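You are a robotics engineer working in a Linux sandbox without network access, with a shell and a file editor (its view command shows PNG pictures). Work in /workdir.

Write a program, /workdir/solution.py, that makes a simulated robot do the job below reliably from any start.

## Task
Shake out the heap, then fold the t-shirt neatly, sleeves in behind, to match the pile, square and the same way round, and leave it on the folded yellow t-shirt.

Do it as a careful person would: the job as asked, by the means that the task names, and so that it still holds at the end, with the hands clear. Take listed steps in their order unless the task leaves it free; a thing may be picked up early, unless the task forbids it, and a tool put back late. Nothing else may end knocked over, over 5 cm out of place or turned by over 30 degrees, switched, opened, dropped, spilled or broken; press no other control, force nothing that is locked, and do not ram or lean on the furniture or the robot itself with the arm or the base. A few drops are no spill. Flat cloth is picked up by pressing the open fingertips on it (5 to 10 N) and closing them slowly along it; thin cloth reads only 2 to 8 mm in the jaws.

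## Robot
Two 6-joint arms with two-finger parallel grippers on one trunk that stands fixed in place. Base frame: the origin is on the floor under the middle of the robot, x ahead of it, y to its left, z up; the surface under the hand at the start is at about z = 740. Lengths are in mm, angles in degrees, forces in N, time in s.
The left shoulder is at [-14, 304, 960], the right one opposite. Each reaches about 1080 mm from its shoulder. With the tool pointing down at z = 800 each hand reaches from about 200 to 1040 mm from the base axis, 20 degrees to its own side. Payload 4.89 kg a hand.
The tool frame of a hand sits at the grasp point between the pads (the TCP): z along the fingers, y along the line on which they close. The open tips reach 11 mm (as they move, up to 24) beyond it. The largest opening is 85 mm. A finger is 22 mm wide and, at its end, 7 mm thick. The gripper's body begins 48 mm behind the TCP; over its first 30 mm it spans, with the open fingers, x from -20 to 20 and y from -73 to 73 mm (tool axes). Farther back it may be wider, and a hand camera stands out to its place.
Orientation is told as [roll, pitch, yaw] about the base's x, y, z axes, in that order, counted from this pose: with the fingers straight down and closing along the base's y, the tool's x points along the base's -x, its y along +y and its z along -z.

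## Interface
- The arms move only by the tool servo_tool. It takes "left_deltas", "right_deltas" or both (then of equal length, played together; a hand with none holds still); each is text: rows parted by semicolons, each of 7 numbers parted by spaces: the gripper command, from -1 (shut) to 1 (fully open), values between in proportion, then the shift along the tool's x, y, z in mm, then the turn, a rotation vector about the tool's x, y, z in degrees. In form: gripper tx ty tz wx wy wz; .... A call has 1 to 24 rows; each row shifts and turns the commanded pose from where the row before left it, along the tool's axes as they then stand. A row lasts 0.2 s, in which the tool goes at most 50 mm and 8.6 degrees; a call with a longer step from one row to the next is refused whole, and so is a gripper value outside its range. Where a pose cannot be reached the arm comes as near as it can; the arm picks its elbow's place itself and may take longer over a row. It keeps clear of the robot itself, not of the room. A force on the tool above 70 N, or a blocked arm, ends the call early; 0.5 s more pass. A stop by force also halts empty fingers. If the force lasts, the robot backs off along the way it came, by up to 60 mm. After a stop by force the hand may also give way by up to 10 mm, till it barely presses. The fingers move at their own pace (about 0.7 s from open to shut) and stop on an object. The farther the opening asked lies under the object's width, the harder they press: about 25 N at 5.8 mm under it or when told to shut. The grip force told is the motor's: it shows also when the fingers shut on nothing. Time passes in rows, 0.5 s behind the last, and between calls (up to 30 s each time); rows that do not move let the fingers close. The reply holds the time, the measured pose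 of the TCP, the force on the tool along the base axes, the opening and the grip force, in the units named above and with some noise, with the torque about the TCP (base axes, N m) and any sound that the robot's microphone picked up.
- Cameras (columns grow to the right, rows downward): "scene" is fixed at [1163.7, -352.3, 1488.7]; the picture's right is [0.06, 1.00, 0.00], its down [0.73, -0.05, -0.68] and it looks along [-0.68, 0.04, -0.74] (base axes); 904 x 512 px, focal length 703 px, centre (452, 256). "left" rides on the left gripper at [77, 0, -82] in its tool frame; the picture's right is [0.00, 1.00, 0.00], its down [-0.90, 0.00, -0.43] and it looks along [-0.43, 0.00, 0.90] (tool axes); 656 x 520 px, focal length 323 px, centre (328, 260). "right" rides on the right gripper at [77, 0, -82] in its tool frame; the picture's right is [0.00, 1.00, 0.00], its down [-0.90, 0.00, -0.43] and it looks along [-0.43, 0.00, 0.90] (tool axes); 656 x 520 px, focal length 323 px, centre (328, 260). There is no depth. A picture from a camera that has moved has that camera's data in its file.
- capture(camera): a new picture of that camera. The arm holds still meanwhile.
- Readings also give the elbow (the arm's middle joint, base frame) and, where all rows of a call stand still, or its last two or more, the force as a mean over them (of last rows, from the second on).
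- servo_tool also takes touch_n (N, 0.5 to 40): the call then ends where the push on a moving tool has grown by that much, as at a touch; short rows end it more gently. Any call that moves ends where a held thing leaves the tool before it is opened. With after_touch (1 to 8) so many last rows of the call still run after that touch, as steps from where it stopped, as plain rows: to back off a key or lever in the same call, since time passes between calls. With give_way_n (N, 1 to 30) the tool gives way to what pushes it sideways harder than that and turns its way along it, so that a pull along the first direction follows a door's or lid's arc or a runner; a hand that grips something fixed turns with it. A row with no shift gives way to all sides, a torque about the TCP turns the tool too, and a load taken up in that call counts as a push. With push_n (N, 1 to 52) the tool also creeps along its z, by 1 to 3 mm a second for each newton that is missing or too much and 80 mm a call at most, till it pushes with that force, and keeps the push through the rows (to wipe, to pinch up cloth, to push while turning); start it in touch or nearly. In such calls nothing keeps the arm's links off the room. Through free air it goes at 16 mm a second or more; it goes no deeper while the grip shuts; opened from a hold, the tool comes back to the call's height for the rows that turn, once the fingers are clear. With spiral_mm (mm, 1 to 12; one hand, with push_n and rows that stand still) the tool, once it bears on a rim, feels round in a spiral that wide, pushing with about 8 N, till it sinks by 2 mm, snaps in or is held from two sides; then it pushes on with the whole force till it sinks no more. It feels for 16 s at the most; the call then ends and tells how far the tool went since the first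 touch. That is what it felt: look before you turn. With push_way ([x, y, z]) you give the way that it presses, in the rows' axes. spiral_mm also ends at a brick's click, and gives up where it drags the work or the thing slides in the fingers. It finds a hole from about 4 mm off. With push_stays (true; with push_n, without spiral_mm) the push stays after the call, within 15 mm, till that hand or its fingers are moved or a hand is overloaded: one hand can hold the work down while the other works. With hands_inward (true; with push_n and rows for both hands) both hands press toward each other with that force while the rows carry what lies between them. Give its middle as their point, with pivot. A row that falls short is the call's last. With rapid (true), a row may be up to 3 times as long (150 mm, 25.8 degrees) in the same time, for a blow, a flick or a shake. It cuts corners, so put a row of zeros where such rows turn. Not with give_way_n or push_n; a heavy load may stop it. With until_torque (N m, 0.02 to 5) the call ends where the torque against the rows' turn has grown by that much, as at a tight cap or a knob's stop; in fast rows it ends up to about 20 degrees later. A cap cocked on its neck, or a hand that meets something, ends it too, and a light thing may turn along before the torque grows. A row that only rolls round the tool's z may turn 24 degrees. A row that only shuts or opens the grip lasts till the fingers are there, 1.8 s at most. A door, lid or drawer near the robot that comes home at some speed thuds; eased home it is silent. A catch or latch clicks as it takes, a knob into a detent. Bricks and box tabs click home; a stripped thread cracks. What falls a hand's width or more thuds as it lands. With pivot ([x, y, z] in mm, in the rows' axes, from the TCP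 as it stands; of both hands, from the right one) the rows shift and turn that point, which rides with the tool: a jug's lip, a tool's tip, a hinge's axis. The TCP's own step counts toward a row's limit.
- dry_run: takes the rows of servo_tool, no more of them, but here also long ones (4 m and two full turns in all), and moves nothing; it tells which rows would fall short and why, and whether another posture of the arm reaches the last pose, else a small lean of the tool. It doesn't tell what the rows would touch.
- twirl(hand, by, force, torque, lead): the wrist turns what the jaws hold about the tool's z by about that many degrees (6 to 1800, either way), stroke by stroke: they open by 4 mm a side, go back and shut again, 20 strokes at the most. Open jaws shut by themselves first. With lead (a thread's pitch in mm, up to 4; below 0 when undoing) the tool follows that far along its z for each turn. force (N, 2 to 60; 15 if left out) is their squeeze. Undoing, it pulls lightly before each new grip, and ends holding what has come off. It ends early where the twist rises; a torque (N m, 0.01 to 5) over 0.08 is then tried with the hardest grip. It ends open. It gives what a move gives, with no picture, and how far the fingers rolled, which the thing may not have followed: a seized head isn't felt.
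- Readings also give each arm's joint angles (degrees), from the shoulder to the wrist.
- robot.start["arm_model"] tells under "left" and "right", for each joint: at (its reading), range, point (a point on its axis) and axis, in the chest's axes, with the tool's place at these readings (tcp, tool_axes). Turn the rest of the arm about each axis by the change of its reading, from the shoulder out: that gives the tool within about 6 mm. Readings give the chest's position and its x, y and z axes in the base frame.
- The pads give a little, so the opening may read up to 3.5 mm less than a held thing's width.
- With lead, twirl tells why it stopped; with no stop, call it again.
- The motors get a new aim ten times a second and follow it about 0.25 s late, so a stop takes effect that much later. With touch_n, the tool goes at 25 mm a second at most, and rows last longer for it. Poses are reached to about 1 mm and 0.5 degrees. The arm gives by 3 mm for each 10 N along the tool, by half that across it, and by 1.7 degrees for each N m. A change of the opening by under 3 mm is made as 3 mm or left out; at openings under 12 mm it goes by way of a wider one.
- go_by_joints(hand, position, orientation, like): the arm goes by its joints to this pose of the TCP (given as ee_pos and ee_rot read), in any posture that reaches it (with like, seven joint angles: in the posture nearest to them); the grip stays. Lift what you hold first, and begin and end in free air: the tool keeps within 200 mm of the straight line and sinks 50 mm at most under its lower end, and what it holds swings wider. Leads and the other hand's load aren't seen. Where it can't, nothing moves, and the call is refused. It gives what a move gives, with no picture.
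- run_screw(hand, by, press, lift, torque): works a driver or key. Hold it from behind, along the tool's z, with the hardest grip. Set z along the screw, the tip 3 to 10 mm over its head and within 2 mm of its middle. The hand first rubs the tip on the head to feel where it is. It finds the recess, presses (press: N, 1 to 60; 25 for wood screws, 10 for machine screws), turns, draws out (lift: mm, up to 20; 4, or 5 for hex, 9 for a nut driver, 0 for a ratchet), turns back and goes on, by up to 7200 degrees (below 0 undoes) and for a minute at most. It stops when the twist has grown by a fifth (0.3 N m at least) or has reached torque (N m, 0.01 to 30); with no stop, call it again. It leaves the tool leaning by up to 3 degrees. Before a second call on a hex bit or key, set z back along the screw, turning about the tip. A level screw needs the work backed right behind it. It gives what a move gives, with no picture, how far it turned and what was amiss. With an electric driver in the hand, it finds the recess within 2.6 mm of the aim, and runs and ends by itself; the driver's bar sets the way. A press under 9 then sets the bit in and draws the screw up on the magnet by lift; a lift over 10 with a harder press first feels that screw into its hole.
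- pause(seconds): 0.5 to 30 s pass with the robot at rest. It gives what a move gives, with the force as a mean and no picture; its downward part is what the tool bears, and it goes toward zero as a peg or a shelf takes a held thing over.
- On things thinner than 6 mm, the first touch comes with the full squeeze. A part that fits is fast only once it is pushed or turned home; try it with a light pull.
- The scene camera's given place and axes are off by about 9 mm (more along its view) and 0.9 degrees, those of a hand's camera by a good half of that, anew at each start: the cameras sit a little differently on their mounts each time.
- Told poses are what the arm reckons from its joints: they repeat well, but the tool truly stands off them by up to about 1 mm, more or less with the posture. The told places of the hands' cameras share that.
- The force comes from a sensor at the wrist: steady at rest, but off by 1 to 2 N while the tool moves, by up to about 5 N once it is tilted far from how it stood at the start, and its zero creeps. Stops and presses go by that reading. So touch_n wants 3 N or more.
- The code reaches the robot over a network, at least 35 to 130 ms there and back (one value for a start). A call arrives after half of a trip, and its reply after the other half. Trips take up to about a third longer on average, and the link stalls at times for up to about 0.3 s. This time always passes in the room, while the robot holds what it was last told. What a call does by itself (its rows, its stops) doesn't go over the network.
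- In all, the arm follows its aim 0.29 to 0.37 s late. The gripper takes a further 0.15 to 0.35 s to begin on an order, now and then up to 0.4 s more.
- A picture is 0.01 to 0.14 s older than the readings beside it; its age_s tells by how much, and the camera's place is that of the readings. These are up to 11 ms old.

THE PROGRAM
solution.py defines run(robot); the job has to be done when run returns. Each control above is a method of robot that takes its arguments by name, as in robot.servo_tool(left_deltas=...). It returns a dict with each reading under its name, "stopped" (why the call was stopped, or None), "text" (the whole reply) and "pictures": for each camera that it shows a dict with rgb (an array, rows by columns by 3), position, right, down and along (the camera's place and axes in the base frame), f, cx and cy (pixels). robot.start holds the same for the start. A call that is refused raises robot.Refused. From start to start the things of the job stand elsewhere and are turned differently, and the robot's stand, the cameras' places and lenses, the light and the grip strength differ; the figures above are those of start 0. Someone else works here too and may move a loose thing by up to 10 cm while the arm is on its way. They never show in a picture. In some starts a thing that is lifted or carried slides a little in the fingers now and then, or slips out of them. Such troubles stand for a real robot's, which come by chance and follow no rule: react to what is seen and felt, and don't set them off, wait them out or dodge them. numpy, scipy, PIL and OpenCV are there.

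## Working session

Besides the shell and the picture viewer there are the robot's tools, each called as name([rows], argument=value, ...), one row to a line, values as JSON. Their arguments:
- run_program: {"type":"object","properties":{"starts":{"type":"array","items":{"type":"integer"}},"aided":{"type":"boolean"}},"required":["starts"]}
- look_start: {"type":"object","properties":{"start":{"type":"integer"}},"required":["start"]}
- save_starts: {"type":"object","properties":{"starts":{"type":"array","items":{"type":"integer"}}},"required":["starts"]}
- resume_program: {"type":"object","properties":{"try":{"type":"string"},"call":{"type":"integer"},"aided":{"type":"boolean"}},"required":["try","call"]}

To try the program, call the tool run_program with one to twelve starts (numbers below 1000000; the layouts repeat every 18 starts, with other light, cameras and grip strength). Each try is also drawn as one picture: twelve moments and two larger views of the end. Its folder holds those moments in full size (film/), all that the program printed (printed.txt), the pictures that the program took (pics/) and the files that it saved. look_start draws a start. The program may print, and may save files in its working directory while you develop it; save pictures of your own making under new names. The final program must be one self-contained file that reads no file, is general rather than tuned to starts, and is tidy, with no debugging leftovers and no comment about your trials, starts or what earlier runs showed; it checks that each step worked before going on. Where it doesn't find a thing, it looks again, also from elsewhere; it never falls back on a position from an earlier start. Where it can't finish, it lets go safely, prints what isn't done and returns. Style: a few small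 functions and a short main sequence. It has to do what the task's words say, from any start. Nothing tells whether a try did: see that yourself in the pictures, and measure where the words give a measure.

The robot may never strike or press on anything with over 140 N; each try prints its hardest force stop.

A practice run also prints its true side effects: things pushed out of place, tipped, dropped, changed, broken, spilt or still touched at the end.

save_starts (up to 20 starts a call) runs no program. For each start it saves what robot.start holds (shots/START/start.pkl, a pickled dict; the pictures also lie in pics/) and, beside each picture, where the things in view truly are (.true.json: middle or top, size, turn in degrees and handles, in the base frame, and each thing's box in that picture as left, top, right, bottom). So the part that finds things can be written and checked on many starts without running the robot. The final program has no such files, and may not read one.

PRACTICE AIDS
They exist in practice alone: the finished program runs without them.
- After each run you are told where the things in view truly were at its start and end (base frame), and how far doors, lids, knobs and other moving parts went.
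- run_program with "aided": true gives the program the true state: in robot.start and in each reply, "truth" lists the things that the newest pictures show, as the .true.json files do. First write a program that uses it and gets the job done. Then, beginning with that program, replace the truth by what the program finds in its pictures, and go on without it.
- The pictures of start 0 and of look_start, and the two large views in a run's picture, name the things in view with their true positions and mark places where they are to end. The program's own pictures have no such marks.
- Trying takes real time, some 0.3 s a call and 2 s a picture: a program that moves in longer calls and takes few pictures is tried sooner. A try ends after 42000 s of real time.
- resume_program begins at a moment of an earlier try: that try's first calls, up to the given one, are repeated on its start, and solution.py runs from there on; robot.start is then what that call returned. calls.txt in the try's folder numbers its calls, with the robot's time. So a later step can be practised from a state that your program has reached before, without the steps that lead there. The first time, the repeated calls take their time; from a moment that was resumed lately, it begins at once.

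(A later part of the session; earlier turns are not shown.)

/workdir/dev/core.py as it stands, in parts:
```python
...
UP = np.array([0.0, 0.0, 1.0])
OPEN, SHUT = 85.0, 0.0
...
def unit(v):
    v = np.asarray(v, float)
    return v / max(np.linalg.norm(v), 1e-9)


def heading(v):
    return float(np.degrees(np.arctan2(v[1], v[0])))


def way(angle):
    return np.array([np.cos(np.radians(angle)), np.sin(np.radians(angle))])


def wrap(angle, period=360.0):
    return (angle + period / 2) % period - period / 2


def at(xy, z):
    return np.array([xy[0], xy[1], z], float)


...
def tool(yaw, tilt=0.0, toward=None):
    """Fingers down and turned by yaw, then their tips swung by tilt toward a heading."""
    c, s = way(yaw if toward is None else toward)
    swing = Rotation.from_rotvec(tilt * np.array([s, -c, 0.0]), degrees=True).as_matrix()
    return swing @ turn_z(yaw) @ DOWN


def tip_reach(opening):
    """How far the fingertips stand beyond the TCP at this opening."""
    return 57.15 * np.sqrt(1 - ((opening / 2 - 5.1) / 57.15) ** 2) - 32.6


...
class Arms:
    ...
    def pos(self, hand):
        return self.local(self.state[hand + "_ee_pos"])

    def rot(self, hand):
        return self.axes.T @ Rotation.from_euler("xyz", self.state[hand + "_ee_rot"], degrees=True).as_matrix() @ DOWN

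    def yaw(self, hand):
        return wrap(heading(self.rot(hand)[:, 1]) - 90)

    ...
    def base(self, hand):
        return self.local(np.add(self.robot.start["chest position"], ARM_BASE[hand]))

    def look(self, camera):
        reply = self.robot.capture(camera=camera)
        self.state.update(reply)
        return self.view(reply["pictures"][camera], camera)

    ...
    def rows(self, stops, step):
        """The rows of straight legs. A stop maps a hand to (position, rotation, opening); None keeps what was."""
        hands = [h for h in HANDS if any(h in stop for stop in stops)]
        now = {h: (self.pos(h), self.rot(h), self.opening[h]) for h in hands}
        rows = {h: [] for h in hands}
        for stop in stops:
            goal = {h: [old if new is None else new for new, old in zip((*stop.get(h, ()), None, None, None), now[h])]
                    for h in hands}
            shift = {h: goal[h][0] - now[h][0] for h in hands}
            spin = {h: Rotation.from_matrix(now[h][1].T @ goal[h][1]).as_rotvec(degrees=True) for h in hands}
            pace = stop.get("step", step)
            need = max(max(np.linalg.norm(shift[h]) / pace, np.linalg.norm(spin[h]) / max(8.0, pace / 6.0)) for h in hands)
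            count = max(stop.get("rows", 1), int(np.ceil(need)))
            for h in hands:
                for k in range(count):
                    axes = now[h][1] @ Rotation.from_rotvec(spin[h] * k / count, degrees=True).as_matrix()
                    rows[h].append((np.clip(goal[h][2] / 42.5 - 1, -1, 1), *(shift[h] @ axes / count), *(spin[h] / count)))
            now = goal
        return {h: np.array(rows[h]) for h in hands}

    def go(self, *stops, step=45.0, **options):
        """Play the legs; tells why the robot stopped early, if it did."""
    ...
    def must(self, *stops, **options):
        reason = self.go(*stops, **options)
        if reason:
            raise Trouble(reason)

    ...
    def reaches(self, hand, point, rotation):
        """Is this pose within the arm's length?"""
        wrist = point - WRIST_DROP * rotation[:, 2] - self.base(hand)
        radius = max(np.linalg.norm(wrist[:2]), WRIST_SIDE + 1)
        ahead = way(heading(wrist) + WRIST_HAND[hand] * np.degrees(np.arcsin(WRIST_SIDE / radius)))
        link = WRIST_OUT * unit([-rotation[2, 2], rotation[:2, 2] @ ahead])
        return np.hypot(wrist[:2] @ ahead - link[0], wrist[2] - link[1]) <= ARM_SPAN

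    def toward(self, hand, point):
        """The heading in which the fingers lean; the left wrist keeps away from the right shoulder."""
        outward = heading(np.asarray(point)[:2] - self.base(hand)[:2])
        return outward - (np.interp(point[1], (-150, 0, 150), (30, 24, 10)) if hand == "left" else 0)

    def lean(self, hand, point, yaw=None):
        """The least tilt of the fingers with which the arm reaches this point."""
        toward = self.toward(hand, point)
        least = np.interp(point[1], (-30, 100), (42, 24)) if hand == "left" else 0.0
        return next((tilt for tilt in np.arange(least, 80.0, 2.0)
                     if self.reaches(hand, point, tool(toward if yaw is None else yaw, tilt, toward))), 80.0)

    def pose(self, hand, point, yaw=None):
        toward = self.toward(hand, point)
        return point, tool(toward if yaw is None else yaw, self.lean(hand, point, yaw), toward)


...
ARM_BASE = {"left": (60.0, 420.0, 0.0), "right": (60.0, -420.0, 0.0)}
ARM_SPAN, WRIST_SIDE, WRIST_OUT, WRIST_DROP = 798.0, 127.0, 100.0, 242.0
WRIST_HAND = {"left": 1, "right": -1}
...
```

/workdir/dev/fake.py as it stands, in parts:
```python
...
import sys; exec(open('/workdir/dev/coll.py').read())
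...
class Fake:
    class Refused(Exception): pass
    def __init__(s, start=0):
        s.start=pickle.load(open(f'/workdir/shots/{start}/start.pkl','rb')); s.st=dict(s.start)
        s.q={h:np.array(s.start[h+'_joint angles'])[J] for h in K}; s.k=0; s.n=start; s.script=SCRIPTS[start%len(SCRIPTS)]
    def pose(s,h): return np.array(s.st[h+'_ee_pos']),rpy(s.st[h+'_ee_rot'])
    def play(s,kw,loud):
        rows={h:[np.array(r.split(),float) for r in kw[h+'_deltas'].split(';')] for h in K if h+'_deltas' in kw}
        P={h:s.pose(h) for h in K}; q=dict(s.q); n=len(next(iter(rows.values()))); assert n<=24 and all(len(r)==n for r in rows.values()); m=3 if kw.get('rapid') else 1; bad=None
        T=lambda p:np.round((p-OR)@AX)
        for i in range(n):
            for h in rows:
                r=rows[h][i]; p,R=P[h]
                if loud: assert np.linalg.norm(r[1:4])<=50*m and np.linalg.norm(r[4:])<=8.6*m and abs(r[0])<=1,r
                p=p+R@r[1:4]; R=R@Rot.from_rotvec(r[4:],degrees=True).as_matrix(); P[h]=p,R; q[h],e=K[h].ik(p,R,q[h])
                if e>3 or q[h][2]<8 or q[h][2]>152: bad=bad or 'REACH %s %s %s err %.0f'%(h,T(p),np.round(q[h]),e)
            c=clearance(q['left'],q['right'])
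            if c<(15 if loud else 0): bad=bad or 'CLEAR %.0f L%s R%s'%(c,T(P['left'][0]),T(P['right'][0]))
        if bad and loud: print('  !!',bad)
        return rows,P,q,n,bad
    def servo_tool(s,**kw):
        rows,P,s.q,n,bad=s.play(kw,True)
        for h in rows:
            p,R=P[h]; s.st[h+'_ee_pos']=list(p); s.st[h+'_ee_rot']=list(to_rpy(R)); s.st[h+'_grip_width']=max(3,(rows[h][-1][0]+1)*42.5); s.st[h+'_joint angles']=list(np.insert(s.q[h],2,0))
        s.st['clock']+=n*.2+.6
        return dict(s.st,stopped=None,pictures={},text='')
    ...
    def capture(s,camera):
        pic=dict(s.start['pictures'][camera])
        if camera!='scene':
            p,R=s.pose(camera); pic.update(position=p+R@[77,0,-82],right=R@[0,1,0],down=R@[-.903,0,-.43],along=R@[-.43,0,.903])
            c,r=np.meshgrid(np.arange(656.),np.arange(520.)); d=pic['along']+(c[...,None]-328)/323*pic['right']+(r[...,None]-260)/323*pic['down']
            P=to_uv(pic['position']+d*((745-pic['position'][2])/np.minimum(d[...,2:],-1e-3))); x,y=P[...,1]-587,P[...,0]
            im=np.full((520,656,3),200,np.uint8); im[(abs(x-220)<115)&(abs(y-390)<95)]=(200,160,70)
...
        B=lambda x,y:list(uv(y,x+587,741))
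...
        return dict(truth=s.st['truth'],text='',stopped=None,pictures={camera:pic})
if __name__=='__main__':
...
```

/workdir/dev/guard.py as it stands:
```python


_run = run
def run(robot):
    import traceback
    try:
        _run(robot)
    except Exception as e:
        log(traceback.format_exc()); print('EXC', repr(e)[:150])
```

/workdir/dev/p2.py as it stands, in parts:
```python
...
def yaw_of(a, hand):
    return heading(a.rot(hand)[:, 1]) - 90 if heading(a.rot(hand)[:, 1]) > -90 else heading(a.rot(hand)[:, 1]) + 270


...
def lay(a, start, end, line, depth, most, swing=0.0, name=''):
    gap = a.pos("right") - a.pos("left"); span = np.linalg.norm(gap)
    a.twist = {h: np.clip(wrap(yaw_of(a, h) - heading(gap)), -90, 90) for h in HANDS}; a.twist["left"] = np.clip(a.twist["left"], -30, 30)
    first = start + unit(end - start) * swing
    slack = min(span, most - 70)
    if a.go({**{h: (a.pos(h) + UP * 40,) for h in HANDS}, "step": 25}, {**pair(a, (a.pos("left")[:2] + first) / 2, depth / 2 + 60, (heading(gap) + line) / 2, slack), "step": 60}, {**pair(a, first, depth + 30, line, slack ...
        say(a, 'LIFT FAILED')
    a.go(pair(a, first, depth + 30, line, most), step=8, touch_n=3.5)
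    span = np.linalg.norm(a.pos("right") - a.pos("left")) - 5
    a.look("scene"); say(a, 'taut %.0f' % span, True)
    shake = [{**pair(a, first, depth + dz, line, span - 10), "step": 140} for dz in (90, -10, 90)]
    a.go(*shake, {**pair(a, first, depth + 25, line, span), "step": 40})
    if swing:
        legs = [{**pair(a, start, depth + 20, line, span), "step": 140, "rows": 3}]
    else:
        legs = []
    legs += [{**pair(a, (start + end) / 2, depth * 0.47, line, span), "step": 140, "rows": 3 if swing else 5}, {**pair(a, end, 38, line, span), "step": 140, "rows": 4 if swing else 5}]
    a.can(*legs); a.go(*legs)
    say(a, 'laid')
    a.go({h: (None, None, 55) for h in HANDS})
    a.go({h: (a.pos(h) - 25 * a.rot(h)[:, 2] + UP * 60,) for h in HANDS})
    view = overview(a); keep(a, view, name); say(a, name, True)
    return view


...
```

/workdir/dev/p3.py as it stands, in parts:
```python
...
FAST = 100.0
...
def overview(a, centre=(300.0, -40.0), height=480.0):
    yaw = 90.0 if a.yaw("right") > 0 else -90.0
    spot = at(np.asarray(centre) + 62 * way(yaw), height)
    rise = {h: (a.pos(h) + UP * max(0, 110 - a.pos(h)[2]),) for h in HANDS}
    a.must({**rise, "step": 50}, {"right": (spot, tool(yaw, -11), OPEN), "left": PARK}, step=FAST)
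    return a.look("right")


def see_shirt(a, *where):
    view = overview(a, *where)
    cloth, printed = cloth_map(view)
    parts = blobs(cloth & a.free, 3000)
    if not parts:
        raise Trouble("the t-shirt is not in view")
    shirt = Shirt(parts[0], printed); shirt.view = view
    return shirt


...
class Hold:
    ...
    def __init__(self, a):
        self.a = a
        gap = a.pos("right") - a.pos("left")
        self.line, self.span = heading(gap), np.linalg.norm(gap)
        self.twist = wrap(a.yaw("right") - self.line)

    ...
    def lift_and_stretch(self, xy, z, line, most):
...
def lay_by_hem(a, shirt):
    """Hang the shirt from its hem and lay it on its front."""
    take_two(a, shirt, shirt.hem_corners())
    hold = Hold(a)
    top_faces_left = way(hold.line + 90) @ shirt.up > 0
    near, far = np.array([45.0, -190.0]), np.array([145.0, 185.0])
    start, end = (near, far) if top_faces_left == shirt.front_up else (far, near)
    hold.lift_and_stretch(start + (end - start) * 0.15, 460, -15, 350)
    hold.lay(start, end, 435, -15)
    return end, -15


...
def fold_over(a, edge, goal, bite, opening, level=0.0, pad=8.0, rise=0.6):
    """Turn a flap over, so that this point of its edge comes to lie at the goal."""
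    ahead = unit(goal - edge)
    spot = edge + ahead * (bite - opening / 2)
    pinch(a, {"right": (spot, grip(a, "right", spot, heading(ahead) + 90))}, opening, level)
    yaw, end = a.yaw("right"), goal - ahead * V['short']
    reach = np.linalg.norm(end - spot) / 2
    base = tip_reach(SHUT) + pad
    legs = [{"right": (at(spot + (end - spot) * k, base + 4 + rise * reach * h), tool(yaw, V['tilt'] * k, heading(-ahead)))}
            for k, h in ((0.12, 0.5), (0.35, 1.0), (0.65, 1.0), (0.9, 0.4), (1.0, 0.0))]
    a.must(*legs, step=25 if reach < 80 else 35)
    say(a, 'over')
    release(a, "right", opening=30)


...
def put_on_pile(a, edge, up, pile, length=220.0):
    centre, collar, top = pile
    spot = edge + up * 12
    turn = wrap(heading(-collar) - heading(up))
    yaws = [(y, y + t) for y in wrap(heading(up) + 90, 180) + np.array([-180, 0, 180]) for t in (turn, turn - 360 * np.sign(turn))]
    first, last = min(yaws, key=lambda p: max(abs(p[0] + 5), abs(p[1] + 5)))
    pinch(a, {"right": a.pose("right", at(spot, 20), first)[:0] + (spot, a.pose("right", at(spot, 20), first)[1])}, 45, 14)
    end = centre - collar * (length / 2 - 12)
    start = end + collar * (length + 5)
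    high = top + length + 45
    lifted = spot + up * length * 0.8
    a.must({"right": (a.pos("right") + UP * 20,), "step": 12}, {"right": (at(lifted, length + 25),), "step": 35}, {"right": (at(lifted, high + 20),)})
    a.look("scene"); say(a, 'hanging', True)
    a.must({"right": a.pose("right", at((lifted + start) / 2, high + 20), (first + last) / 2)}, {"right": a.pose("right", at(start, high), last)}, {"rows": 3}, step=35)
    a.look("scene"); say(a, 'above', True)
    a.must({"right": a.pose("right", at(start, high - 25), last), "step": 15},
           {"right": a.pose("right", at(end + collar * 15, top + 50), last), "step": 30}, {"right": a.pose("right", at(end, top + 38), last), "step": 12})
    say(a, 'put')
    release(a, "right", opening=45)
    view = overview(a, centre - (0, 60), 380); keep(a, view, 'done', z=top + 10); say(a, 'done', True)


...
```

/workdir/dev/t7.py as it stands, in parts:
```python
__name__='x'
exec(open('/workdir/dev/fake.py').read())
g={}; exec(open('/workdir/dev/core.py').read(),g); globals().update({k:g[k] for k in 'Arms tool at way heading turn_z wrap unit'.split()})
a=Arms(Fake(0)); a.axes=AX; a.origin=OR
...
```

```bash
cd /workdir; python3 - <<'E'
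s=open('dev/fake.py').read()
a=s.index("            im=np.full((520"); b=s.index("        return dict(truth=")
new='''            im=np.full((520,656,3),200,np.uint8); im[(abs(x-220)<115)&(abs(y-390)<95)]=(200,160,70)
            sh=s.script[min(s.k,len(s.script)-1)]; s.k+=1; m=np.zeros((1400,1400),np.uint8); cv2.fillPoly(m,[np.int32(np.array(sh[0])+500)],1)
            if sh[1] is not None: cv2.circle(m,tuple(int(v) for v in np.array(sh[1])+500),15,2,-1)
            mm=cv2.remap(m,np.float32(x+500),np.float32(y+500),cv2.INTER_NEAREST); im[mm==1]=(200,160,70); im[mm==2]=(60,120,120); pic['rgb']=im
        B=lambda x,y:list(uv(y,x+587,741))
        s.st['truth']=[dict(name='printed',own_corners=[B(90,20),B(300,-20),B(100,-30),B(310,30)],neck=B(200,90),lies_open=.5,top_z=760),dict(name='folded',centre=B(220,390),yaw=-127+180*(s.n%2))]
'''
s=s[:a]+new+s[b:]
s=s.replace("s.painter=None","s.k=0; s.n=start; s.script=SCRIPTS[start%len(SCRIPTS)]")
s=s.replace("class Fake:",'''HALF=[(0,0),(149,0),(149,258),(187,243),(240,326),(126,388),(52,428),(30,414),(0,409)]; POLY=np.array(HALF+[(-u,v) for u,v in HALF[-2:0:-1]],float)
def put(P,c,ang,up=False):
    R=Rot.from_euler('z',ang-90,degrees=True).as_matrix()[:2,:2]; return (np.array(P)-(0,0))@R.T+c,((np.array([0,260.])@R.T+c) if up else None)
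HEAP=([(110,-50),(290,-60),(300,110),(200,130),(100,100)],None); KITE=([(115,180),(160,0),(390,-235),(330,0)],None)
DIAG=([(120,200),(140,-140),(400,-150),(580,0)],None)
STRIP=[(-92,0),(92,0),(92,410),(52,428),(0,410),(-52,428),(-92,410)]; PACK=[(-92,205),(92,205),(92,420),(-92,420)]
def tail(c,ang): return [put(POLY,c,ang)]*8+[put(STRIP,c,ang),put(PACK,c,ang)]
SCRIPTS=[[HEAP,HEAP,KITE,DIAG,put(POLY,(210,-200),67,True)]+tail((290,150),-105),
         [HEAP,HEAP,KITE,DIAG,put(POLY,(270,-200),67,True),put(POLY,(180,-170),67,True)]+tail((195,-225),75),
         [HEAP,HEAP,KITE,DIAG,put(POLY,(100,45),-28,True)]+tail((195,-225),75),
         [HEAP,HEAP,KITE,DIAG,put(POLY*(1,.8),(100,45),-28,False)]+tail((195,-225),75)]
class Fake:''')
open('dev/fake.py','w').write(s)
E
for i in 0 1 2 3; do echo "== $i"; python3 dev/fake.py $i; grep -E "SHIRT|kite|TROUBLE|DRY|Error|line [0-9]|taut" /tmp/fk/log.txt | cut -c1-170; done
```

```text
== 0
  !! CLEAR 13 L[ 13. -60. 373.] R[ 518. -264.  373.]
  !! CLEAR 14 L[  60. -134.  460.] R[ 391. -222.  460.]
  !! REACH left [  60. -134.  540.] [ 55.  78.   2. 139.  45. -10.] err 10
  !! CLEAR 14 L[  55. -153.  452.] R[ 388. -242.  452.]
  !! REACH right [ 14. -74.  36.] [-35.   6. 152. 158.  90. 115.] err 0
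  !! REACH right [ 14. -74.  32.] [-35.   7. 153. 159.  90. 115.] err 0
  !! REACH right [ 14. -74.  16.] [-35.  11. 153. 165.  90. 115.] err 0
SHIRT A33 hem0.2 side0.0/0.0 sh0.0 neck0.0 slv[ 0. -0.]   
SHIRT A36 hem0.0 side0.0/0.0 sh0.6 neck0.7 slv[204. 268.]   
kite 479.8416405440445
taut 545       #20 t=30.2 wall=1 | l [ 30.  20. 420.] F[0. 0. 0.] w3.0 | r [ 547. -168.  420.] F[0. 0. 0.] w3.0
SHIRT A97 hem0.9 side0.3/0.2 sh0.0 neck0.0 slv[ 94. 162.]  HEM 
taut 345       #34 t=52.0 wall=1 | l [130. 129. 460.] F[0. 0. 0.] w3.0 | r [468.  38. 460.] F[0. 0. 0.] w3.0
SHIRT A136 hem1.0 side1.0/1.0 sh1.0 neck1.0 slv[238. 237.] UP HEM FLAT
taut 345       #56 t=82.4 wall=2 | l [  60. -134.  460.] F[0. 0. 0.] w3.0 | r [ 398. -224.  460.] F[0. 0. 0.] w3.0
SHIRT A137 hem1.0 side1.0/1.0 sh1.0 neck1.0 slv[238. 238.]  HEM FLAT
== 1
  !! CLEAR 13 L[ 13. -60. 373.] R[ 518. -264.  373.]
  !! CLEAR 14 L[  60. -134.  460.] R[ 391. -222.  460.]
  !! REACH left [  60. -134.  540.] [ 55.  78.   2. 140.  45. -10.] err 23
  !! CLEAR 14 L[  55. -153.  452.] R[ 388. -242.  452.]
  !! REACH right [  64. -164.   20.] [-53.  11. 152. 163.  90.  97.] err 0
  !! REACH right [  64. -164.   16.] [-53.  12. 152. 164.  90.  97.] err 0
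  !! REACH right [220. 392. 380.] [  2.  67.   2.  44.  97. -43.] err 142
SHIRT A33 hem0.2 side0.0/0.0 sh0.0 neck0.0 slv[ 0. -0.]   
SHIRT A36 hem0.0 side0.0/0.0 sh0.6 neck0.7 slv[204. 268.]   
kite 479.8416405440445
taut 545       #20 t=30.2 wall=1 | l [ 30.  20. 420.] F[0. 0. 0.] w3.0 | r [ 547. -168.  420.] F[0. 0. 0.] w3.0
SHIRT A97 hem0.9 side0.3/0.2 sh0.0 neck0.0 slv[ 94. 162.]  HEM 
taut 345       #34 t=52.0 wall=1 | l [130. 129. 460.] F[0. 0. 0.] w3.0 | r [468.  38. 460.] F[0. 0. 0.] w3.0
SHIRT A136 hem1.0 side1.0/1.0 sh1.0 neck1.0 slv[237. 239.] UP HEM FLAT
taut 345       #56 t=82.6 wall=2 | l [  60. -134.  460.] F[0. 0. 0.] w3.0 | r [ 398. -224.  460.] F[0. 0. 0.] w3.0
SHIRT A137 hem1.0 side1.0/1.0 sh1.0 neck1.0 slv[239. 239.]  HEM FLAT
== 2
  !! CLEAR 13 L[ 13. -60. 373.] R[ 518. -264.  373.]
  !! CLEAR 14 L[  60. -134.  460.] R[ 391. -222.  460.]
  !! REACH left [  60. -134.  540.] [ 55.  78.   2. 140.  45. -10.] err 47
  !! CLEAR 14 L[  55. -153.  452.] R[ 388. -242.  452.]
  !! REACH right [135. -76. 208.] [ -36.   -6.  127.  124.   95. -175.] err 18
  !! REACH right [  59. -156.   32.] [ -52.    7.  152.  159.   90. -175.] err 302
  !! REACH right [  59. -156.   16.] [ -52.   12.  153.  164.   90. -175.] err 302
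  !! REACH right [  65. -158.   36.] [ -52.    7.  150.  156.   90. -175.] err 304
  !! REACH right [ 162. -184.   40.] [ -55.   22.  120.  117.   88. -175.] err 316
  !! REACH right [ 167. -185.   77.] [ -55.   19.  118.  111.   88. -175.] err 317
  !! REACH right [ 173. -187.  113.] [ -55.   15.  115.  106.   88. -175.] err 317
  !! REACH right [211. -35. 323.] [ -39.   -1.  104.  104.   81. -175.] err 300
  !! REACH right [ 61. 143.  32.] [  -8.   24.  123.  148.   90. -175.] err 151
  !! REACH right [ 61. 143.  16.] [  -8.   27.  124.  150.   90. -175.] err 151
  !! REACH right [ 71. 140.  37.] [ -10.   24.  122.  146.   89. -175.] err 156
  !! REACH right [320.  74.  40.] [ -31.   45.   79.  102.   78. -175.] err 239
  !! REACH right [325.  72.  77.] [ -31.   43.   77.   98.   78. -175.] err 240
  !! REACH right [330.  71. 113.] [ -32.   41.   74.   93.   78. -175.] err 240
  !! REACH right [209. -34. 323.] [ -39.   -1.  104.  104.   81. -175.] err 299
  !! REACH right [ 49. 148.  32.] [  -7.   24.  124.  148.   90. -175.] err 146
  !! REACH right [ 49. 148.  16.] [  -7.   26.  124.  151.   90. -175.] err 146
  !! REACH right [ 60. 145.  38.] [  -8.   24.  123.  146.   89. -175.] err 151
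  !! REACH right [323.  74.  40.] [ -31.   46.   78.  102.   78. -175.] err 239
  !! REACH right [328.  73.  77.] [ -31.   43.   76.   97.   78. -175.] err 240
  !! REACH right [333.  72. 113.] [ -32.   42.   73.   93.   78. -175.] err 240
  !! REACH right [ 273. -119.  308.] [ -49.    4.  100.  104.   82. -175.] err 331
  !! REACH right [ 345. -238.   32.] [ -56.   33.  108.  141.   90. -175.] err 319
  !! REACH right [ 345. -238.   16.] [ -56.   34.  108.  143.   90. -175.] err 319
  !! REACH right [ 339. -236.   36.] [ -56.   31.  110.  143.   90. -175.] err 319
  !! REACH right [ 239. -209.   40.] [ -54.   27.  140.  192.   92. -175.] err 314
  !! REACH right [ 234. -208.   77.] [ -54.   19.  141.  185.   93. -175.] err 313
  !! REACH right [ 229. -207.  113.] [ -54.   12.  140.  177.   93. -175.] err 313
  !! REACH right [311. -53. 308.] [ -42.   11.   92.  104.   82. -175.] err 307
  !! REACH right [495.  25.  32.] [ -34.   54.   66.  120.   90. -175.] err 241
  !! REACH right [495.  25.  16.] [ -34.   55.   67.  122.   90. -175.] err 241
  !! REACH right [485.  28.  38.] [ -34.   52.   69.  122.   90. -175.] err 240
  !! REACH right [230.  96.  40.] [ -15.   34.  118.  170.  108. -175.] err 183
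  !! REACH right [225.  97.  77.] [ -14.   29.  118.  165.  108. -175.] err 182
  !! REACH right [220.  99. 113.] [ -14.   24.  117.  159.  108. -175.] err 180
  !! REACH right [301. -58. 323.] [ -42.    9.   92.  102.   81. -175.] err 312
  !! REACH right [509.  26.  32.] [ -34.   56.   63.  118.   90. -175.] err 242
  !! REACH right [509.  26.  16.] [ -34.   57.   63.  120.   90. -175.] err 242
  !! REACH right [498.  29.  38.] [ -34.   53.   66.  120.   90. -175.] err 240
  !! REACH right [229. 101.  40.] [ -14.   34.  117.  169.  108. -175.] err 181
  !! REACH right [224. 103.  77.] [ -14.   29.  117.  164.  108. -175.] err 180
  !! REACH right [219. 104. 113.] [ -13.   24.  117.  159.  108. -175.] err 178
  !! REACH right [ 238. -107.  323.] [ -48.    0.  102.  100.   81. -175.] err 394
  !! REACH right [220. 392. 380.] [  2.  67.   2.  44.  97. -43.] err 142
SHIRT A33 hem0.2 side0.0/0.0 sh0.0 neck0.0 slv[ 0. -0.]   
SHIRT A36 hem0.0 side0.0/0.0 sh0.6 neck0.7 slv[204. 268.]   
kite 479.8416405440445
taut 545       #20 t=30.2 wall=1 | l [ 30.  20. 420.] F[0. 0. 0.] w3.0 | r [ 547. -168.  420.] F[0. 0. 0.] w3.0
SHIRT A97 hem0.9 side0.3/0.2 sh0.0 neck0.0 slv[ 94. 162.]  HEM 
taut 345       #34 t=52.0 wall=1 | l [130. 129. 460.] F[0. 0. 0.] w3.0 | r [468.  38. 460.] F[0. 0. 0.] w3.0
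SHIRT A136 hem1.0 side1.0/1.0 sh1.0 neck1.0 slv[236. 225.] UP HEM FLAT
taut 345       #48 t=73.0 wall=1 | l [  60. -134.  460.] F[0. 0. 0.] w3.0 | r [ 398. -224.  460.] F[0. 0. 0.] w3.0
SHIRT A137 hem1.0 side1.0/1.0 sh1.0 neck1.0 slv[237. 238.]  HEM FLAT
== 3
  !! CLEAR 13 L[ 13. -60. 373.] R[ 518. -264.  373.]
  !! REACH right [ 94. 123. 151.] [ -11.   11.  118.  131.   93. -175.] err 47
  !! REACH right [ 63. 142.  32.] [  -8.   25.  123.  148.   90. -175.] err 152
  !! REACH right [ 63. 142.  16.] [  -8.   27.  124.  150.   90. -175.] err 152
  !! REACH right [ 74. 139.  37.] [ -10.   24.  122.  146.   89. -175.] err 157
  !! REACH right [317.  75.  40.] [ -31.   45.   79.  102.   78. -175.] err 239
  !! REACH right [322.  73.  77.] [ -31.   43.   77.   98.   78. -175.] err 240
  !! REACH right [327.  72. 113.] [ -31.   41.   75.   93.   78. -175.] err 240
  !! REACH right [ 178. -100.  308.] [ -47.   -8.  112.  104.   82. -175.] err 325
  !! REACH right [  64. -164.   32.] [ -53.    8.  152.  159.   90. -175.] err 307
  !! REACH right [  64. -164.   15.] [ -53.   12.  152.  164.   90. -175.] err 307
  !! REACH right [  69. -165.   35.] [ -53.    7.  150.  156.   90. -175.] err 308
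  !! REACH right [ 155. -188.   40.] [ -56.   22.  121.  118.   88. -175.] err 319
  !! REACH right [ 160. -189.   77.] [ -56.   18.  119.  112.   88. -175.] err 319
  !! REACH right [ 165. -190.  113.] [ -56.   15.  116.  106.   88. -175.] err 319
  !! REACH right [176. -23. 308.] [ -37.   -4.  109.  106.   82. -175.] err 289
  !! REACH right [ 56. 146.  32.] [  -8.   24.  123.  148.   90. -175.] err 149
  !! REACH right [ 56. 146.  15.] [  -8.   27.  124.  150.   90. -175.] err 149
  !! REACH right [ 66. 144.  37.] [  -9.   24.  122.  146.   89. -175.] err 154
  !! REACH right [316.  77.  40.] [ -31.   45.   79.  102.   78. -175.] err 238
  !! REACH right [321.  76.  77.] [ -31.   43.   77.   98.   78. -175.] err 239
  !! REACH right [326.  75. 113.] [ -31.   41.   75.   93.   78. -175.] err 239
  !! REACH right [271. -58. 323.] [ -42.    6.   96.  103.   81. -175.] err 311
  !! REACH right [491.  26.  32.] [ -34.   53.   67.  121.   90. -175.] err 241
  !! REACH right [491.  26.  16.] [ -34.   55.   68.  122.   90. -175.] err 241
  !! REACH right [480.  29.  37.] [ -33.   51.   70.  123.   90. -175.] err 239
  !! REACH right [234.  94.  40.] [ -15.   34.  118.  170.  107. -175.] err 185
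  !! REACH right [229.  96.  77.] [ -15.   29.  118.  165.  108. -175.] err 183
  !! REACH right [224.  97. 113.] [ -14.   24.  117.  159.  108. -175.] err 182
  !! REACH right [ 248. -117.  308.] [ -49.    1.  103.  104.   82. -175.] err 331
  !! REACH right [ 342. -230.   32.] [ -56.   32.  109.  141.   90. -175.] err 317
  !! REACH right [ 342. -230.   15.] [ -56.   34.  109.  143.   90. -175.] err 317
  !! REACH right [ 336. -229.   35.] [ -56.   31.  111.  143.   90. -175.] err 317
  !! REACH right [ 245. -205.   40.] [ -53.   27.  139.  191.   93. -175.] err 311
  !! REACH right [ 240. -203.   77.] [ -53.   20.  139.  184.   93. -175.] err 311
  !! REACH right [ 235. -202.  113.] [ -53.   12.  139.  176.   93. -175.] err 311
  !! REACH right [274. -58. 323.] [ -42.    6.   96.  103.   81. -175.] err 311
  !! REACH right [504.  28.  32.] [ -34.   55.   64.  119.   90. -175.] err 241
  !! REACH right [504.  28.  16.] [ -34.   56.   64.  120.   90. -175.] err 241
  !! REACH right [493.  30.  38.] [ -34.   53.   67.  121.   90. -175.] err 240
  !! REACH right [233. 100.  40.] [ -14.   34.  117.  169.  108. -175.] err 183
  !! REACH right [228. 101.  77.] [ -14.   29.  117.  164.  108. -175.] err 181
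  !! REACH right [223. 102. 113.] [ -14.   24.  117.  159.  108. -175.] err 180
  !! REACH right [ 212. -106.  323.] [ -48.   -3.  105.  100.   81. -175.] err 394
  !! REACH right [220. 392. 380.] [  2.  67.   2.  44.  97. -43.] err 142
SHIRT A33 hem0.2 side0.0/0.0 sh0.0 neck0.0 slv[ 0. -0.]   
SHIRT A36 hem0.0 side0.0/0.0 sh0.7 neck0.7 slv[204. 268.]   
kite 479.8416405440445
taut 545       #20 t=30.4 wall=1 | l [ 30.  20. 420.] F[0. 0. 0.] w3.0 | r [ 547. -168.  420.] F[0. 0. 0.] w3.0
SHIRT A97 hem0.9 side0.3/0.2 sh0.0 neck0.0 slv[ 94. 162.]  HEM 
taut 345       #34 t=52.2 wall=1 | l [130. 129. 460.] F[0. 0. 0.] w3.0 | r [468.  38. 460.] F[0. 0. 0.] w3.0
SHIRT A109 hem0.0 side0.3/0.7 sh1.0 neck1.0 slv[236. 237.]   FLAT
```

```bash
cd /workdir; python3 - <<'E'
s=open('dev/core.py').read()
s=s.replace('''            spin = {h: Rotation.from_matrix(now[h][1].T @ goal[h][1]).as_rotvec(degrees=True) for h in hands}
''','''            spin = {h: spin_between(now[h][1], goal[h][1]) for h in hands}
''')
s=s.replace('''def tip_reach(opening):''','''def yaw_of(rotation):
    return wrap(heading(rotation[:, 1]) - 90)


def spin_between(start, end):
    """The turn from one rotation of the tool to another, the way round that the wrist can go."""
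    spin = Rotation.from_matrix(start.T @ end).as_rotvec(degrees=True)
    change = yaw_of(end) - yaw_of(start)
    return spin - 360 * unit(spin) if abs(change) > 120 and change * (start @ spin)[2] < 0 else spin


def tip_reach(opening):''')
s=s.replace("return wrap(heading(self.rot(hand)[:, 1]) - 90)","return yaw_of(self.rot(hand))")
s=s.replace('''        least = np.interp(point[1], (-30, 100), (42, 24)) if hand == "left" else 0.0
''','''        radius = np.linalg.norm(point[:2] - self.base(hand)[:2])
        least = np.interp(point[1], (-30, 100), (42, 24)) if hand == "left" else np.interp(radius, (280, 370), (-20, 0))
''')
open('dev/core.py','w').write(s)
s=open('dev/fake.py').read()
s=s.replace('''        rows,P,s.q,n,bad=s.play(kw,True)
''','''        if kw.get('touch_n')==3.5:
            rr=kw['right_deltas'].split(';'); d=np.linalg.norm(s.pose('left')[0]-s.pose('right')[0]); most=d+sum(np.linalg.norm(np.array(r.split(),float)[1:4]) for r in rr); k=max(1,len(rr)-6)
            for h in K: kw[h+'_deltas']=';'.join(kw[h+'_deltas'].split(';')[:k])
        rows,P,s.q,n,bad=s.play(kw,True)
''').replace("if c<(15 if loud else 0): bad=bad or","if c<(25 if loud else 0): bad=bad or")
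open('dev/fake.py','w').write(s)
s=open('dev/p3.py').read()
s=s.replace("self.twist = wrap(a.yaw(\"right\") - self.line)","self.twist = a.yaw(\"right\") - self.line")
s=s.replace("hold.lift_and_stretch(start + (end - start) * 0.15, 460, -15, 350)","hold.lift_and_stretch(np.array([50.0, -50.0]) if start is near else np.array([110.0, 130.0]), 460, -15, 350)")
s=s.replace("view = overview(a, centre - (0, 60), 380); keep","view = see_pile(a, centre); keep")
s=s.replace('''def see_shirt(a, *where):''','''def see_pile(a, centre, height=300.0):
    outward = a.toward("right", centre)
    spot = at(centre - 70 * way(outward), height)
    a.must({"right": (a.pos("right") + UP * max(0, 200 - a.pos("right")[2]),)}, {"right": (*a.pose("right", spot), OPEN), "step": FAST})
    return a.look("right")


def see_shirt(a, *where):''')
s=s.replace('''{"right": a.pose("right", at(spot, 20), first)[:0] + (spot, a.pose("right", at(spot, 20), first)[1])}''','''{"right": (spot, a.pose("right", at(spot, 20), first)[1])}''')
s=s.replace('''    legs = [{"right": (at(spot + (end - spot) * k, base + 4 + rise * reach * h), tool(yaw, V['tilt'] * k, heading(-ahead)))}
            for k, h in ((0.12, 0.5), (0.35, 1.0), (0.65, 1.0), (0.9, 0.4), (1.0, 0.0))]
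''','''    legs = []
    for k, h in ((0.12, 0.5), (0.35, 1.0), (0.65, 1.0), (0.9, 0.4), (1.0, 0.0)):
        point, rotation = a.pose("right", at(spot + (end - spot) * k, base + 4 + rise * reach * h), yaw)
        swing = Rotation.from_rotvec(V['tilt'] * k * np.cross(UP, at(ahead, 0)), degrees=True).as_matrix()
        legs.append({"right": (point + tip_reach(SHUT) * (-UP - swing @ rotation[:, 2]), swing @ rotation)})
''')
open('dev/p3.py','w').write(s)
E
dev/b.sh dev/core.py dev/shirt.py dev/keys_out.py dev/dbg.py dev/p3.py dev/guard.py
for i in 0 1 2 3; do echo "== $i"; python3 dev/fake.py $i | head -12; grep -E "TROUBLE|DRY|Error|line [0-9]|taut|done" /tmp/fk/log.txt | cut -c1-170; done
python3 -c "
import numpy as np
from scipy.spatial.transform import Rotation as R
print(R.from_rotvec(25*np.cross([0,0,1],[1,0,0]),degrees=True).apply([0,0,-1]))"
```

```text
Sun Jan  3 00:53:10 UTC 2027
== 0
  !! CLEAR 18 L[ 13. -60. 373.] R[ 475. -247.  373.]
  !! CLEAR 21 L[ 50. -50. 540.] R[ 329. -125.  540.]
taut 498       #20 t=29.0 wall=1 | l [ 30.  20. 420.] F[0. 0. 0.] w3.0 | r [ 503. -152.  420.] F[0. 0. 0.] w3.0
taut 298       #34 t=49.4 wall=1 | l [110. 130. 460.] F[0. 0. 0.] w3.0 | r [403.  52. 460.] F[0. 0. 0.] w3.0
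taut 298       #56 t=78.8 wall=2 | l [ 50. -50. 460.] F[0. 0. 0.] w3.0 | r [ 343. -129.  460.] F[0. 0. 0.] w3.0
done           #133 t=184.2 wall=4 | l [-130.  200.  260.] F[0. 0. 0.] w85.0 | r [179. 333. 300.] F[0. 0. 0.] w85.0
== 1
  !! CLEAR 18 L[ 13. -60. 373.] R[ 475. -247.  373.]
  !! CLEAR 21 L[ 50. -50. 540.] R[ 329. -125.  540.]
taut 498       #20 t=29.0 wall=1 | l [ 30.  20. 420.] F[0. 0. 0.] w3.0 | r [ 503. -152.  420.] F[0. 0. 0.] w3.0
taut 298       #34 t=49.4 wall=1 | l [110. 130. 460.] F[0. 0. 0.] w3.0 | r [403.  51. 460.] F[0. 0. 0.] w3.0
taut 298       #56 t=78.8 wall=1 | l [ 50. -50. 460.] F[0. 0. 0.] w3.0 | r [ 343. -129.  460.] F[0. 0. 0.] w3.0
done           #141 t=193.0 wall=4 | l [-130.  200.  260.] F[0. 0. 0.] w85.0 | r [179. 333. 300.] F[0. 0. 0.] w85.0
== 2
  !! CLEAR 18 L[ 13. -60. 373.] R[ 475. -247.  373.]
  !! CLEAR 20 L[ 50. -50. 540.] R[ 330. -125.  540.]
taut 498       #20 t=29.0 wall=1 | l [ 30.  20. 420.] F[0. 0. 0.] w3.0 | r [ 503. -152.  420.] F[0. 0. 0.] w3.0
taut 298       #34 t=49.4 wall=1 | l [110. 130. 460.] F[0. 0. 0.] w3.0 | r [403.  52. 460.] F[0. 0. 0.] w3.0
taut 300       #48 t=69.0 wall=1 | l [ 50. -50. 460.] F[0. 0. 0.] w3.0 | r [ 345. -129.  460.] F[0. 0. 0.] w3.0
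done           #125 t=176.8 wall=3 | l [-130.  200.  260.] F[0. 0. 0.] w85.0 | r [179. 333. 300.] F[0. 0. 0.] w85.0
== 3
  !! CLEAR 18 L[ 13. -60. 373.] R[ 475. -247.  373.]
taut 498       #20 t=29.2 wall=1 | l [ 30.  20. 420.] F[0. 0. 0.] w3.0 | r [ 503. -152.  420.] F[0. 0. 0.] w3.0
taut 298       #34 t=49.6 wall=1 | l [110. 130. 460.] F[0. 0. 0.] w3.0 | r [403.  51. 460.] F[0. 0. 0.] w3.0
done           #111 t=156.4 wall=3 | l [-130.  200.  260.] F[0. 0. 0.] w85.0 | r [179. 333. 300.] F[0. 0. 0.] w85.0
[-0.42261826  0.         -0.90630779]
```

```bash
cd /workdir; python3 - <<'E'
s=open('dev/core.py').read()
s=s.replace("<= ARM_SPAN\n","<= ARM_SPAN[hand]\n").replace("ARM_SPAN, WRIST_SIDE, WRIST_OUT, WRIST_DROP = 798.0, 127.0, 100.0, 242.0",'ARM_SPAN = {"left": 798.0, "right": 750.0}\nWRIST_SIDE, WRIST_OUT, WRIST_DROP = 127.0, 100.0, 242.0')
s=s.replace('''        return next((tilt for tilt in np.arange(least, 80.0, 2.0)
                     if self.reaches(hand, point, tool(toward if yaw is None else yaw, tilt, toward))), 80.0)
''','''        most = np.interp(point[2], (20, 400), (54, 80))
        return next((tilt for tilt in np.arange(least, most, 2.0)
                     if self.reaches(hand, point, tool(toward if yaw is None else yaw, tilt, toward))), most)
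''')
open('dev/core.py','w').write(s)
E
dev/b.sh dev/core.py dev/shirt.py dev/keys_out.py dev/dbg.py dev/p3.py dev/guard.py
for i in 0 1 2 3; do echo "== $i"; python3 dev/fake.py $i | head -12; grep -E "TROUBLE|DRY|Error|line [0-9]|done" /tmp/fk/log.txt | cut -c1-170; done; grep -E "^(fold|over|touch|laid|put|above|hang)" /tmp/fk/log.txt | cut -c1-150 | tail -32
```

```text
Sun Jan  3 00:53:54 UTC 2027
== 0
  !! CLEAR 21 L[ 13. -60. 373.] R[ 475. -247.  373.]
  !! CLEAR 21 L[ 50. -50. 540.] R[ 329. -125.  540.]
done           #133 t=184.4 wall=4 | l [-130.  200.  260.] F[0. 0. 0.] w85.0 | r [179. 333. 300.] F[0. 0. 0.] w85.0
== 1
  !! CLEAR 21 L[ 13. -60. 373.] R[ 475. -247.  373.]
  !! CLEAR 21 L[ 50. -50. 540.] R[ 329. -125.  540.]
done           #141 t=193.0 wall=4 | l [-130.  200.  260.] F[0. 0. 0.] w85.0 | r [179. 333. 300.] F[0. 0. 0.] w85.0
== 2
  !! CLEAR 21 L[ 13. -60. 373.] R[ 475. -247.  373.]
  !! CLEAR 20 L[ 50. -50. 540.] R[ 330. -125.  540.]
done           #125 t=176.6 wall=4 | l [-130.  200.  260.] F[0. 0. 0.] w85.0 | r [179. 333. 300.] F[0. 0. 0.] w85.0
== 3
  !! CLEAR 21 L[ 13. -60. 373.] R[ 475. -247.  373.]
done           #111 t=156.4 wall=3 | l [-130.  200.  260.] F[0. 0. 0.] w85.0 | r [179. 333. 300.] F[0. 0. 0.] w85.0
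touch          #31 t=44.8 wall=1 | l [123. 188.  16.] F[0. 0. 0.] w45.0 | r [ 154. -131.   14.] F[0. 0. 0.] w45.0
laid           #37 t=55.0 wall=1 | l [  45. -190.   35.] F[0. 0. 0.] w3.0 | r [ 333. -267.   35.] F[0. 0. 0.] w3.0
fold -1 sleeve [-236.  320.] excess 146
touch          #45 t=64.8 wall=1 | l [-130.  200.  260.] F[0. 0. 0.] w85.0 | r [ 63. 142.  16.] F[0. 0. 0.] w32.0
over           #47 t=69.0 wall=1 | l [-130.  200.  260.] F[0. 0. 0.] w85.0 | r [326.  72.  38.] F[0. 0. 0.] w3.0
folded         #51 t=72.4 wall=2 | l [-130.  200.  260.] F[0. 0. 0.] w85.0 | r [216. -79. 380.] F[0. 0. 0.] w85.0
fold -1 hem [-148.   25.] excess 58
touch          #53 t=75.8 wall=2 | l [-130.  200.  260.] F[0. 0. 0.] w85.0 | r [  68. -162.   19.] F[0. 0. 0.] w32.0
over           #55 t=79.0 wall=2 | l [-130.  200.  260.] F[0. 0. 0.] w85.0 | r [ 165. -190.   38.] F[0. 0. 0.] w3.0
folded         #59 t=82.2 wall=2 | l [-130.  200.  260.] F[0. 0. 0.] w85.0 | r [216. -79. 380.] F[0. 0. 0.] w85.0
fold -1 any [-235.  323.] excess 145
touch          #61 t=85.6 wall=2 | l [-130.  200.  260.] F[0. 0. 0.] w85.0 | r [ 56. 146.  15.] F[0. 0. 0.] w32.0
over           #63 t=89.8 wall=2 | l [-130.  200.  260.] F[0. 0. 0.] w85.0 | r [326.  75.  38.] F[0. 0. 0.] w3.0
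folded         #67 t=93.2 wall=2 | l [-130.  200.  260.] F[0. 0. 0.] w85.0 | r [216. -79. 380.] F[0. 0. 0.] w85.0
fold 1 sleeve [238. 318.] excess 148
touch          #69 t=96.8 wall=2 | l [-130.  200.  260.] F[0. 0. 0.] w85.0 | r [491.  26.  16.] F[0. 0. 0.] w32.0
over           #71 t=101.0 wall=2 | l [-130.  200.  260.] F[0. 0. 0.] w85.0 | r [224.  97.  38.] F[0. 0. 0.] w3.0
folded         #75 t=104.4 wall=2 | l [-130.  200.  260.] F[0. 0. 0.] w85.0 | r [216. -79. 380.] F[0. 0. 0.] w85.0
fold 1 hem [151.  32.] excess 61
touch          #77 t=107.8 wall=2 | l [-130.  200.  260.] F[0. 0. 0.] w85.0 | r [ 342. -230.   15.] F[0. 0. 0.] w32.0
over           #79 t=111.0 wall=2 | l [-130.  200.  260.] F[0. 0. 0.] w85.0 | r [ 235. -202.   38.] F[0. 0. 0.] w3.0
folded         #83 t=114.2 wall=3 | l [-130.  200.  260.] F[0. 0. 0.] w85.0 | r [216. -79. 380.] F[0. 0. 0.] w85.0
fold 1 any [241. 323.] excess 151
touch          #85 t=117.8 wall=3 | l [-130.  200.  260.] F[0. 0. 0.] w85.0 | r [504.  28.  16.] F[0. 0. 0.] w32.0
over           #87 t=122.0 wall=3 | l [-130.  200.  260.] F[0. 0. 0.] w85.0 | r [223. 102.  38.] F[0. 0. 0.] w3.0
folded         #91 t=125.4 wall=3 | l [-130.  200.  260.] F[0. 0. 0.] w85.0 | r [216. -79. 380.] F[0. 0. 0.] w85.0
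touch          #93 t=129.0 wall=3 | l [-130.  200.  260.] F[0. 0. 0.] w85.0 | r [ 197. -215.   15.] F[0. 0. 0.] w40.0
over           #95 t=133.6 wall=3 | l [-130.  200.  260.] F[0. 0. 0.] w85.0 | r [299. 168.  48.] F[0. 0. 0.] w3.0
touch          #101 t=141.4 wall=3 | l [-130.  200.  260.] F[0. 0. 0.] w85.0 | r [ 193. -213.   14.] F[0. 0. 0.] w45.0
hanging        #104 t=145.4 wall=3 | l [-130.  200.  260.] F[0. 0. 0.] w85.0 | r [238. -43. 336.] F[0. 0. 0.] w3.0
above          #106 t=149.8 wall=3 | l [-130.  200.  260.] F[0. 0. 0.] w85.0 | r [346. 408. 316.] F[0. 0. 0.] w3.0
put            #107 t=153.2 wall=3 | l [-130.  200.  260.] F[0. 0. 0.] w85.0 | r [123. 376.  89.] F[0. 0. 0.] w3.0
```

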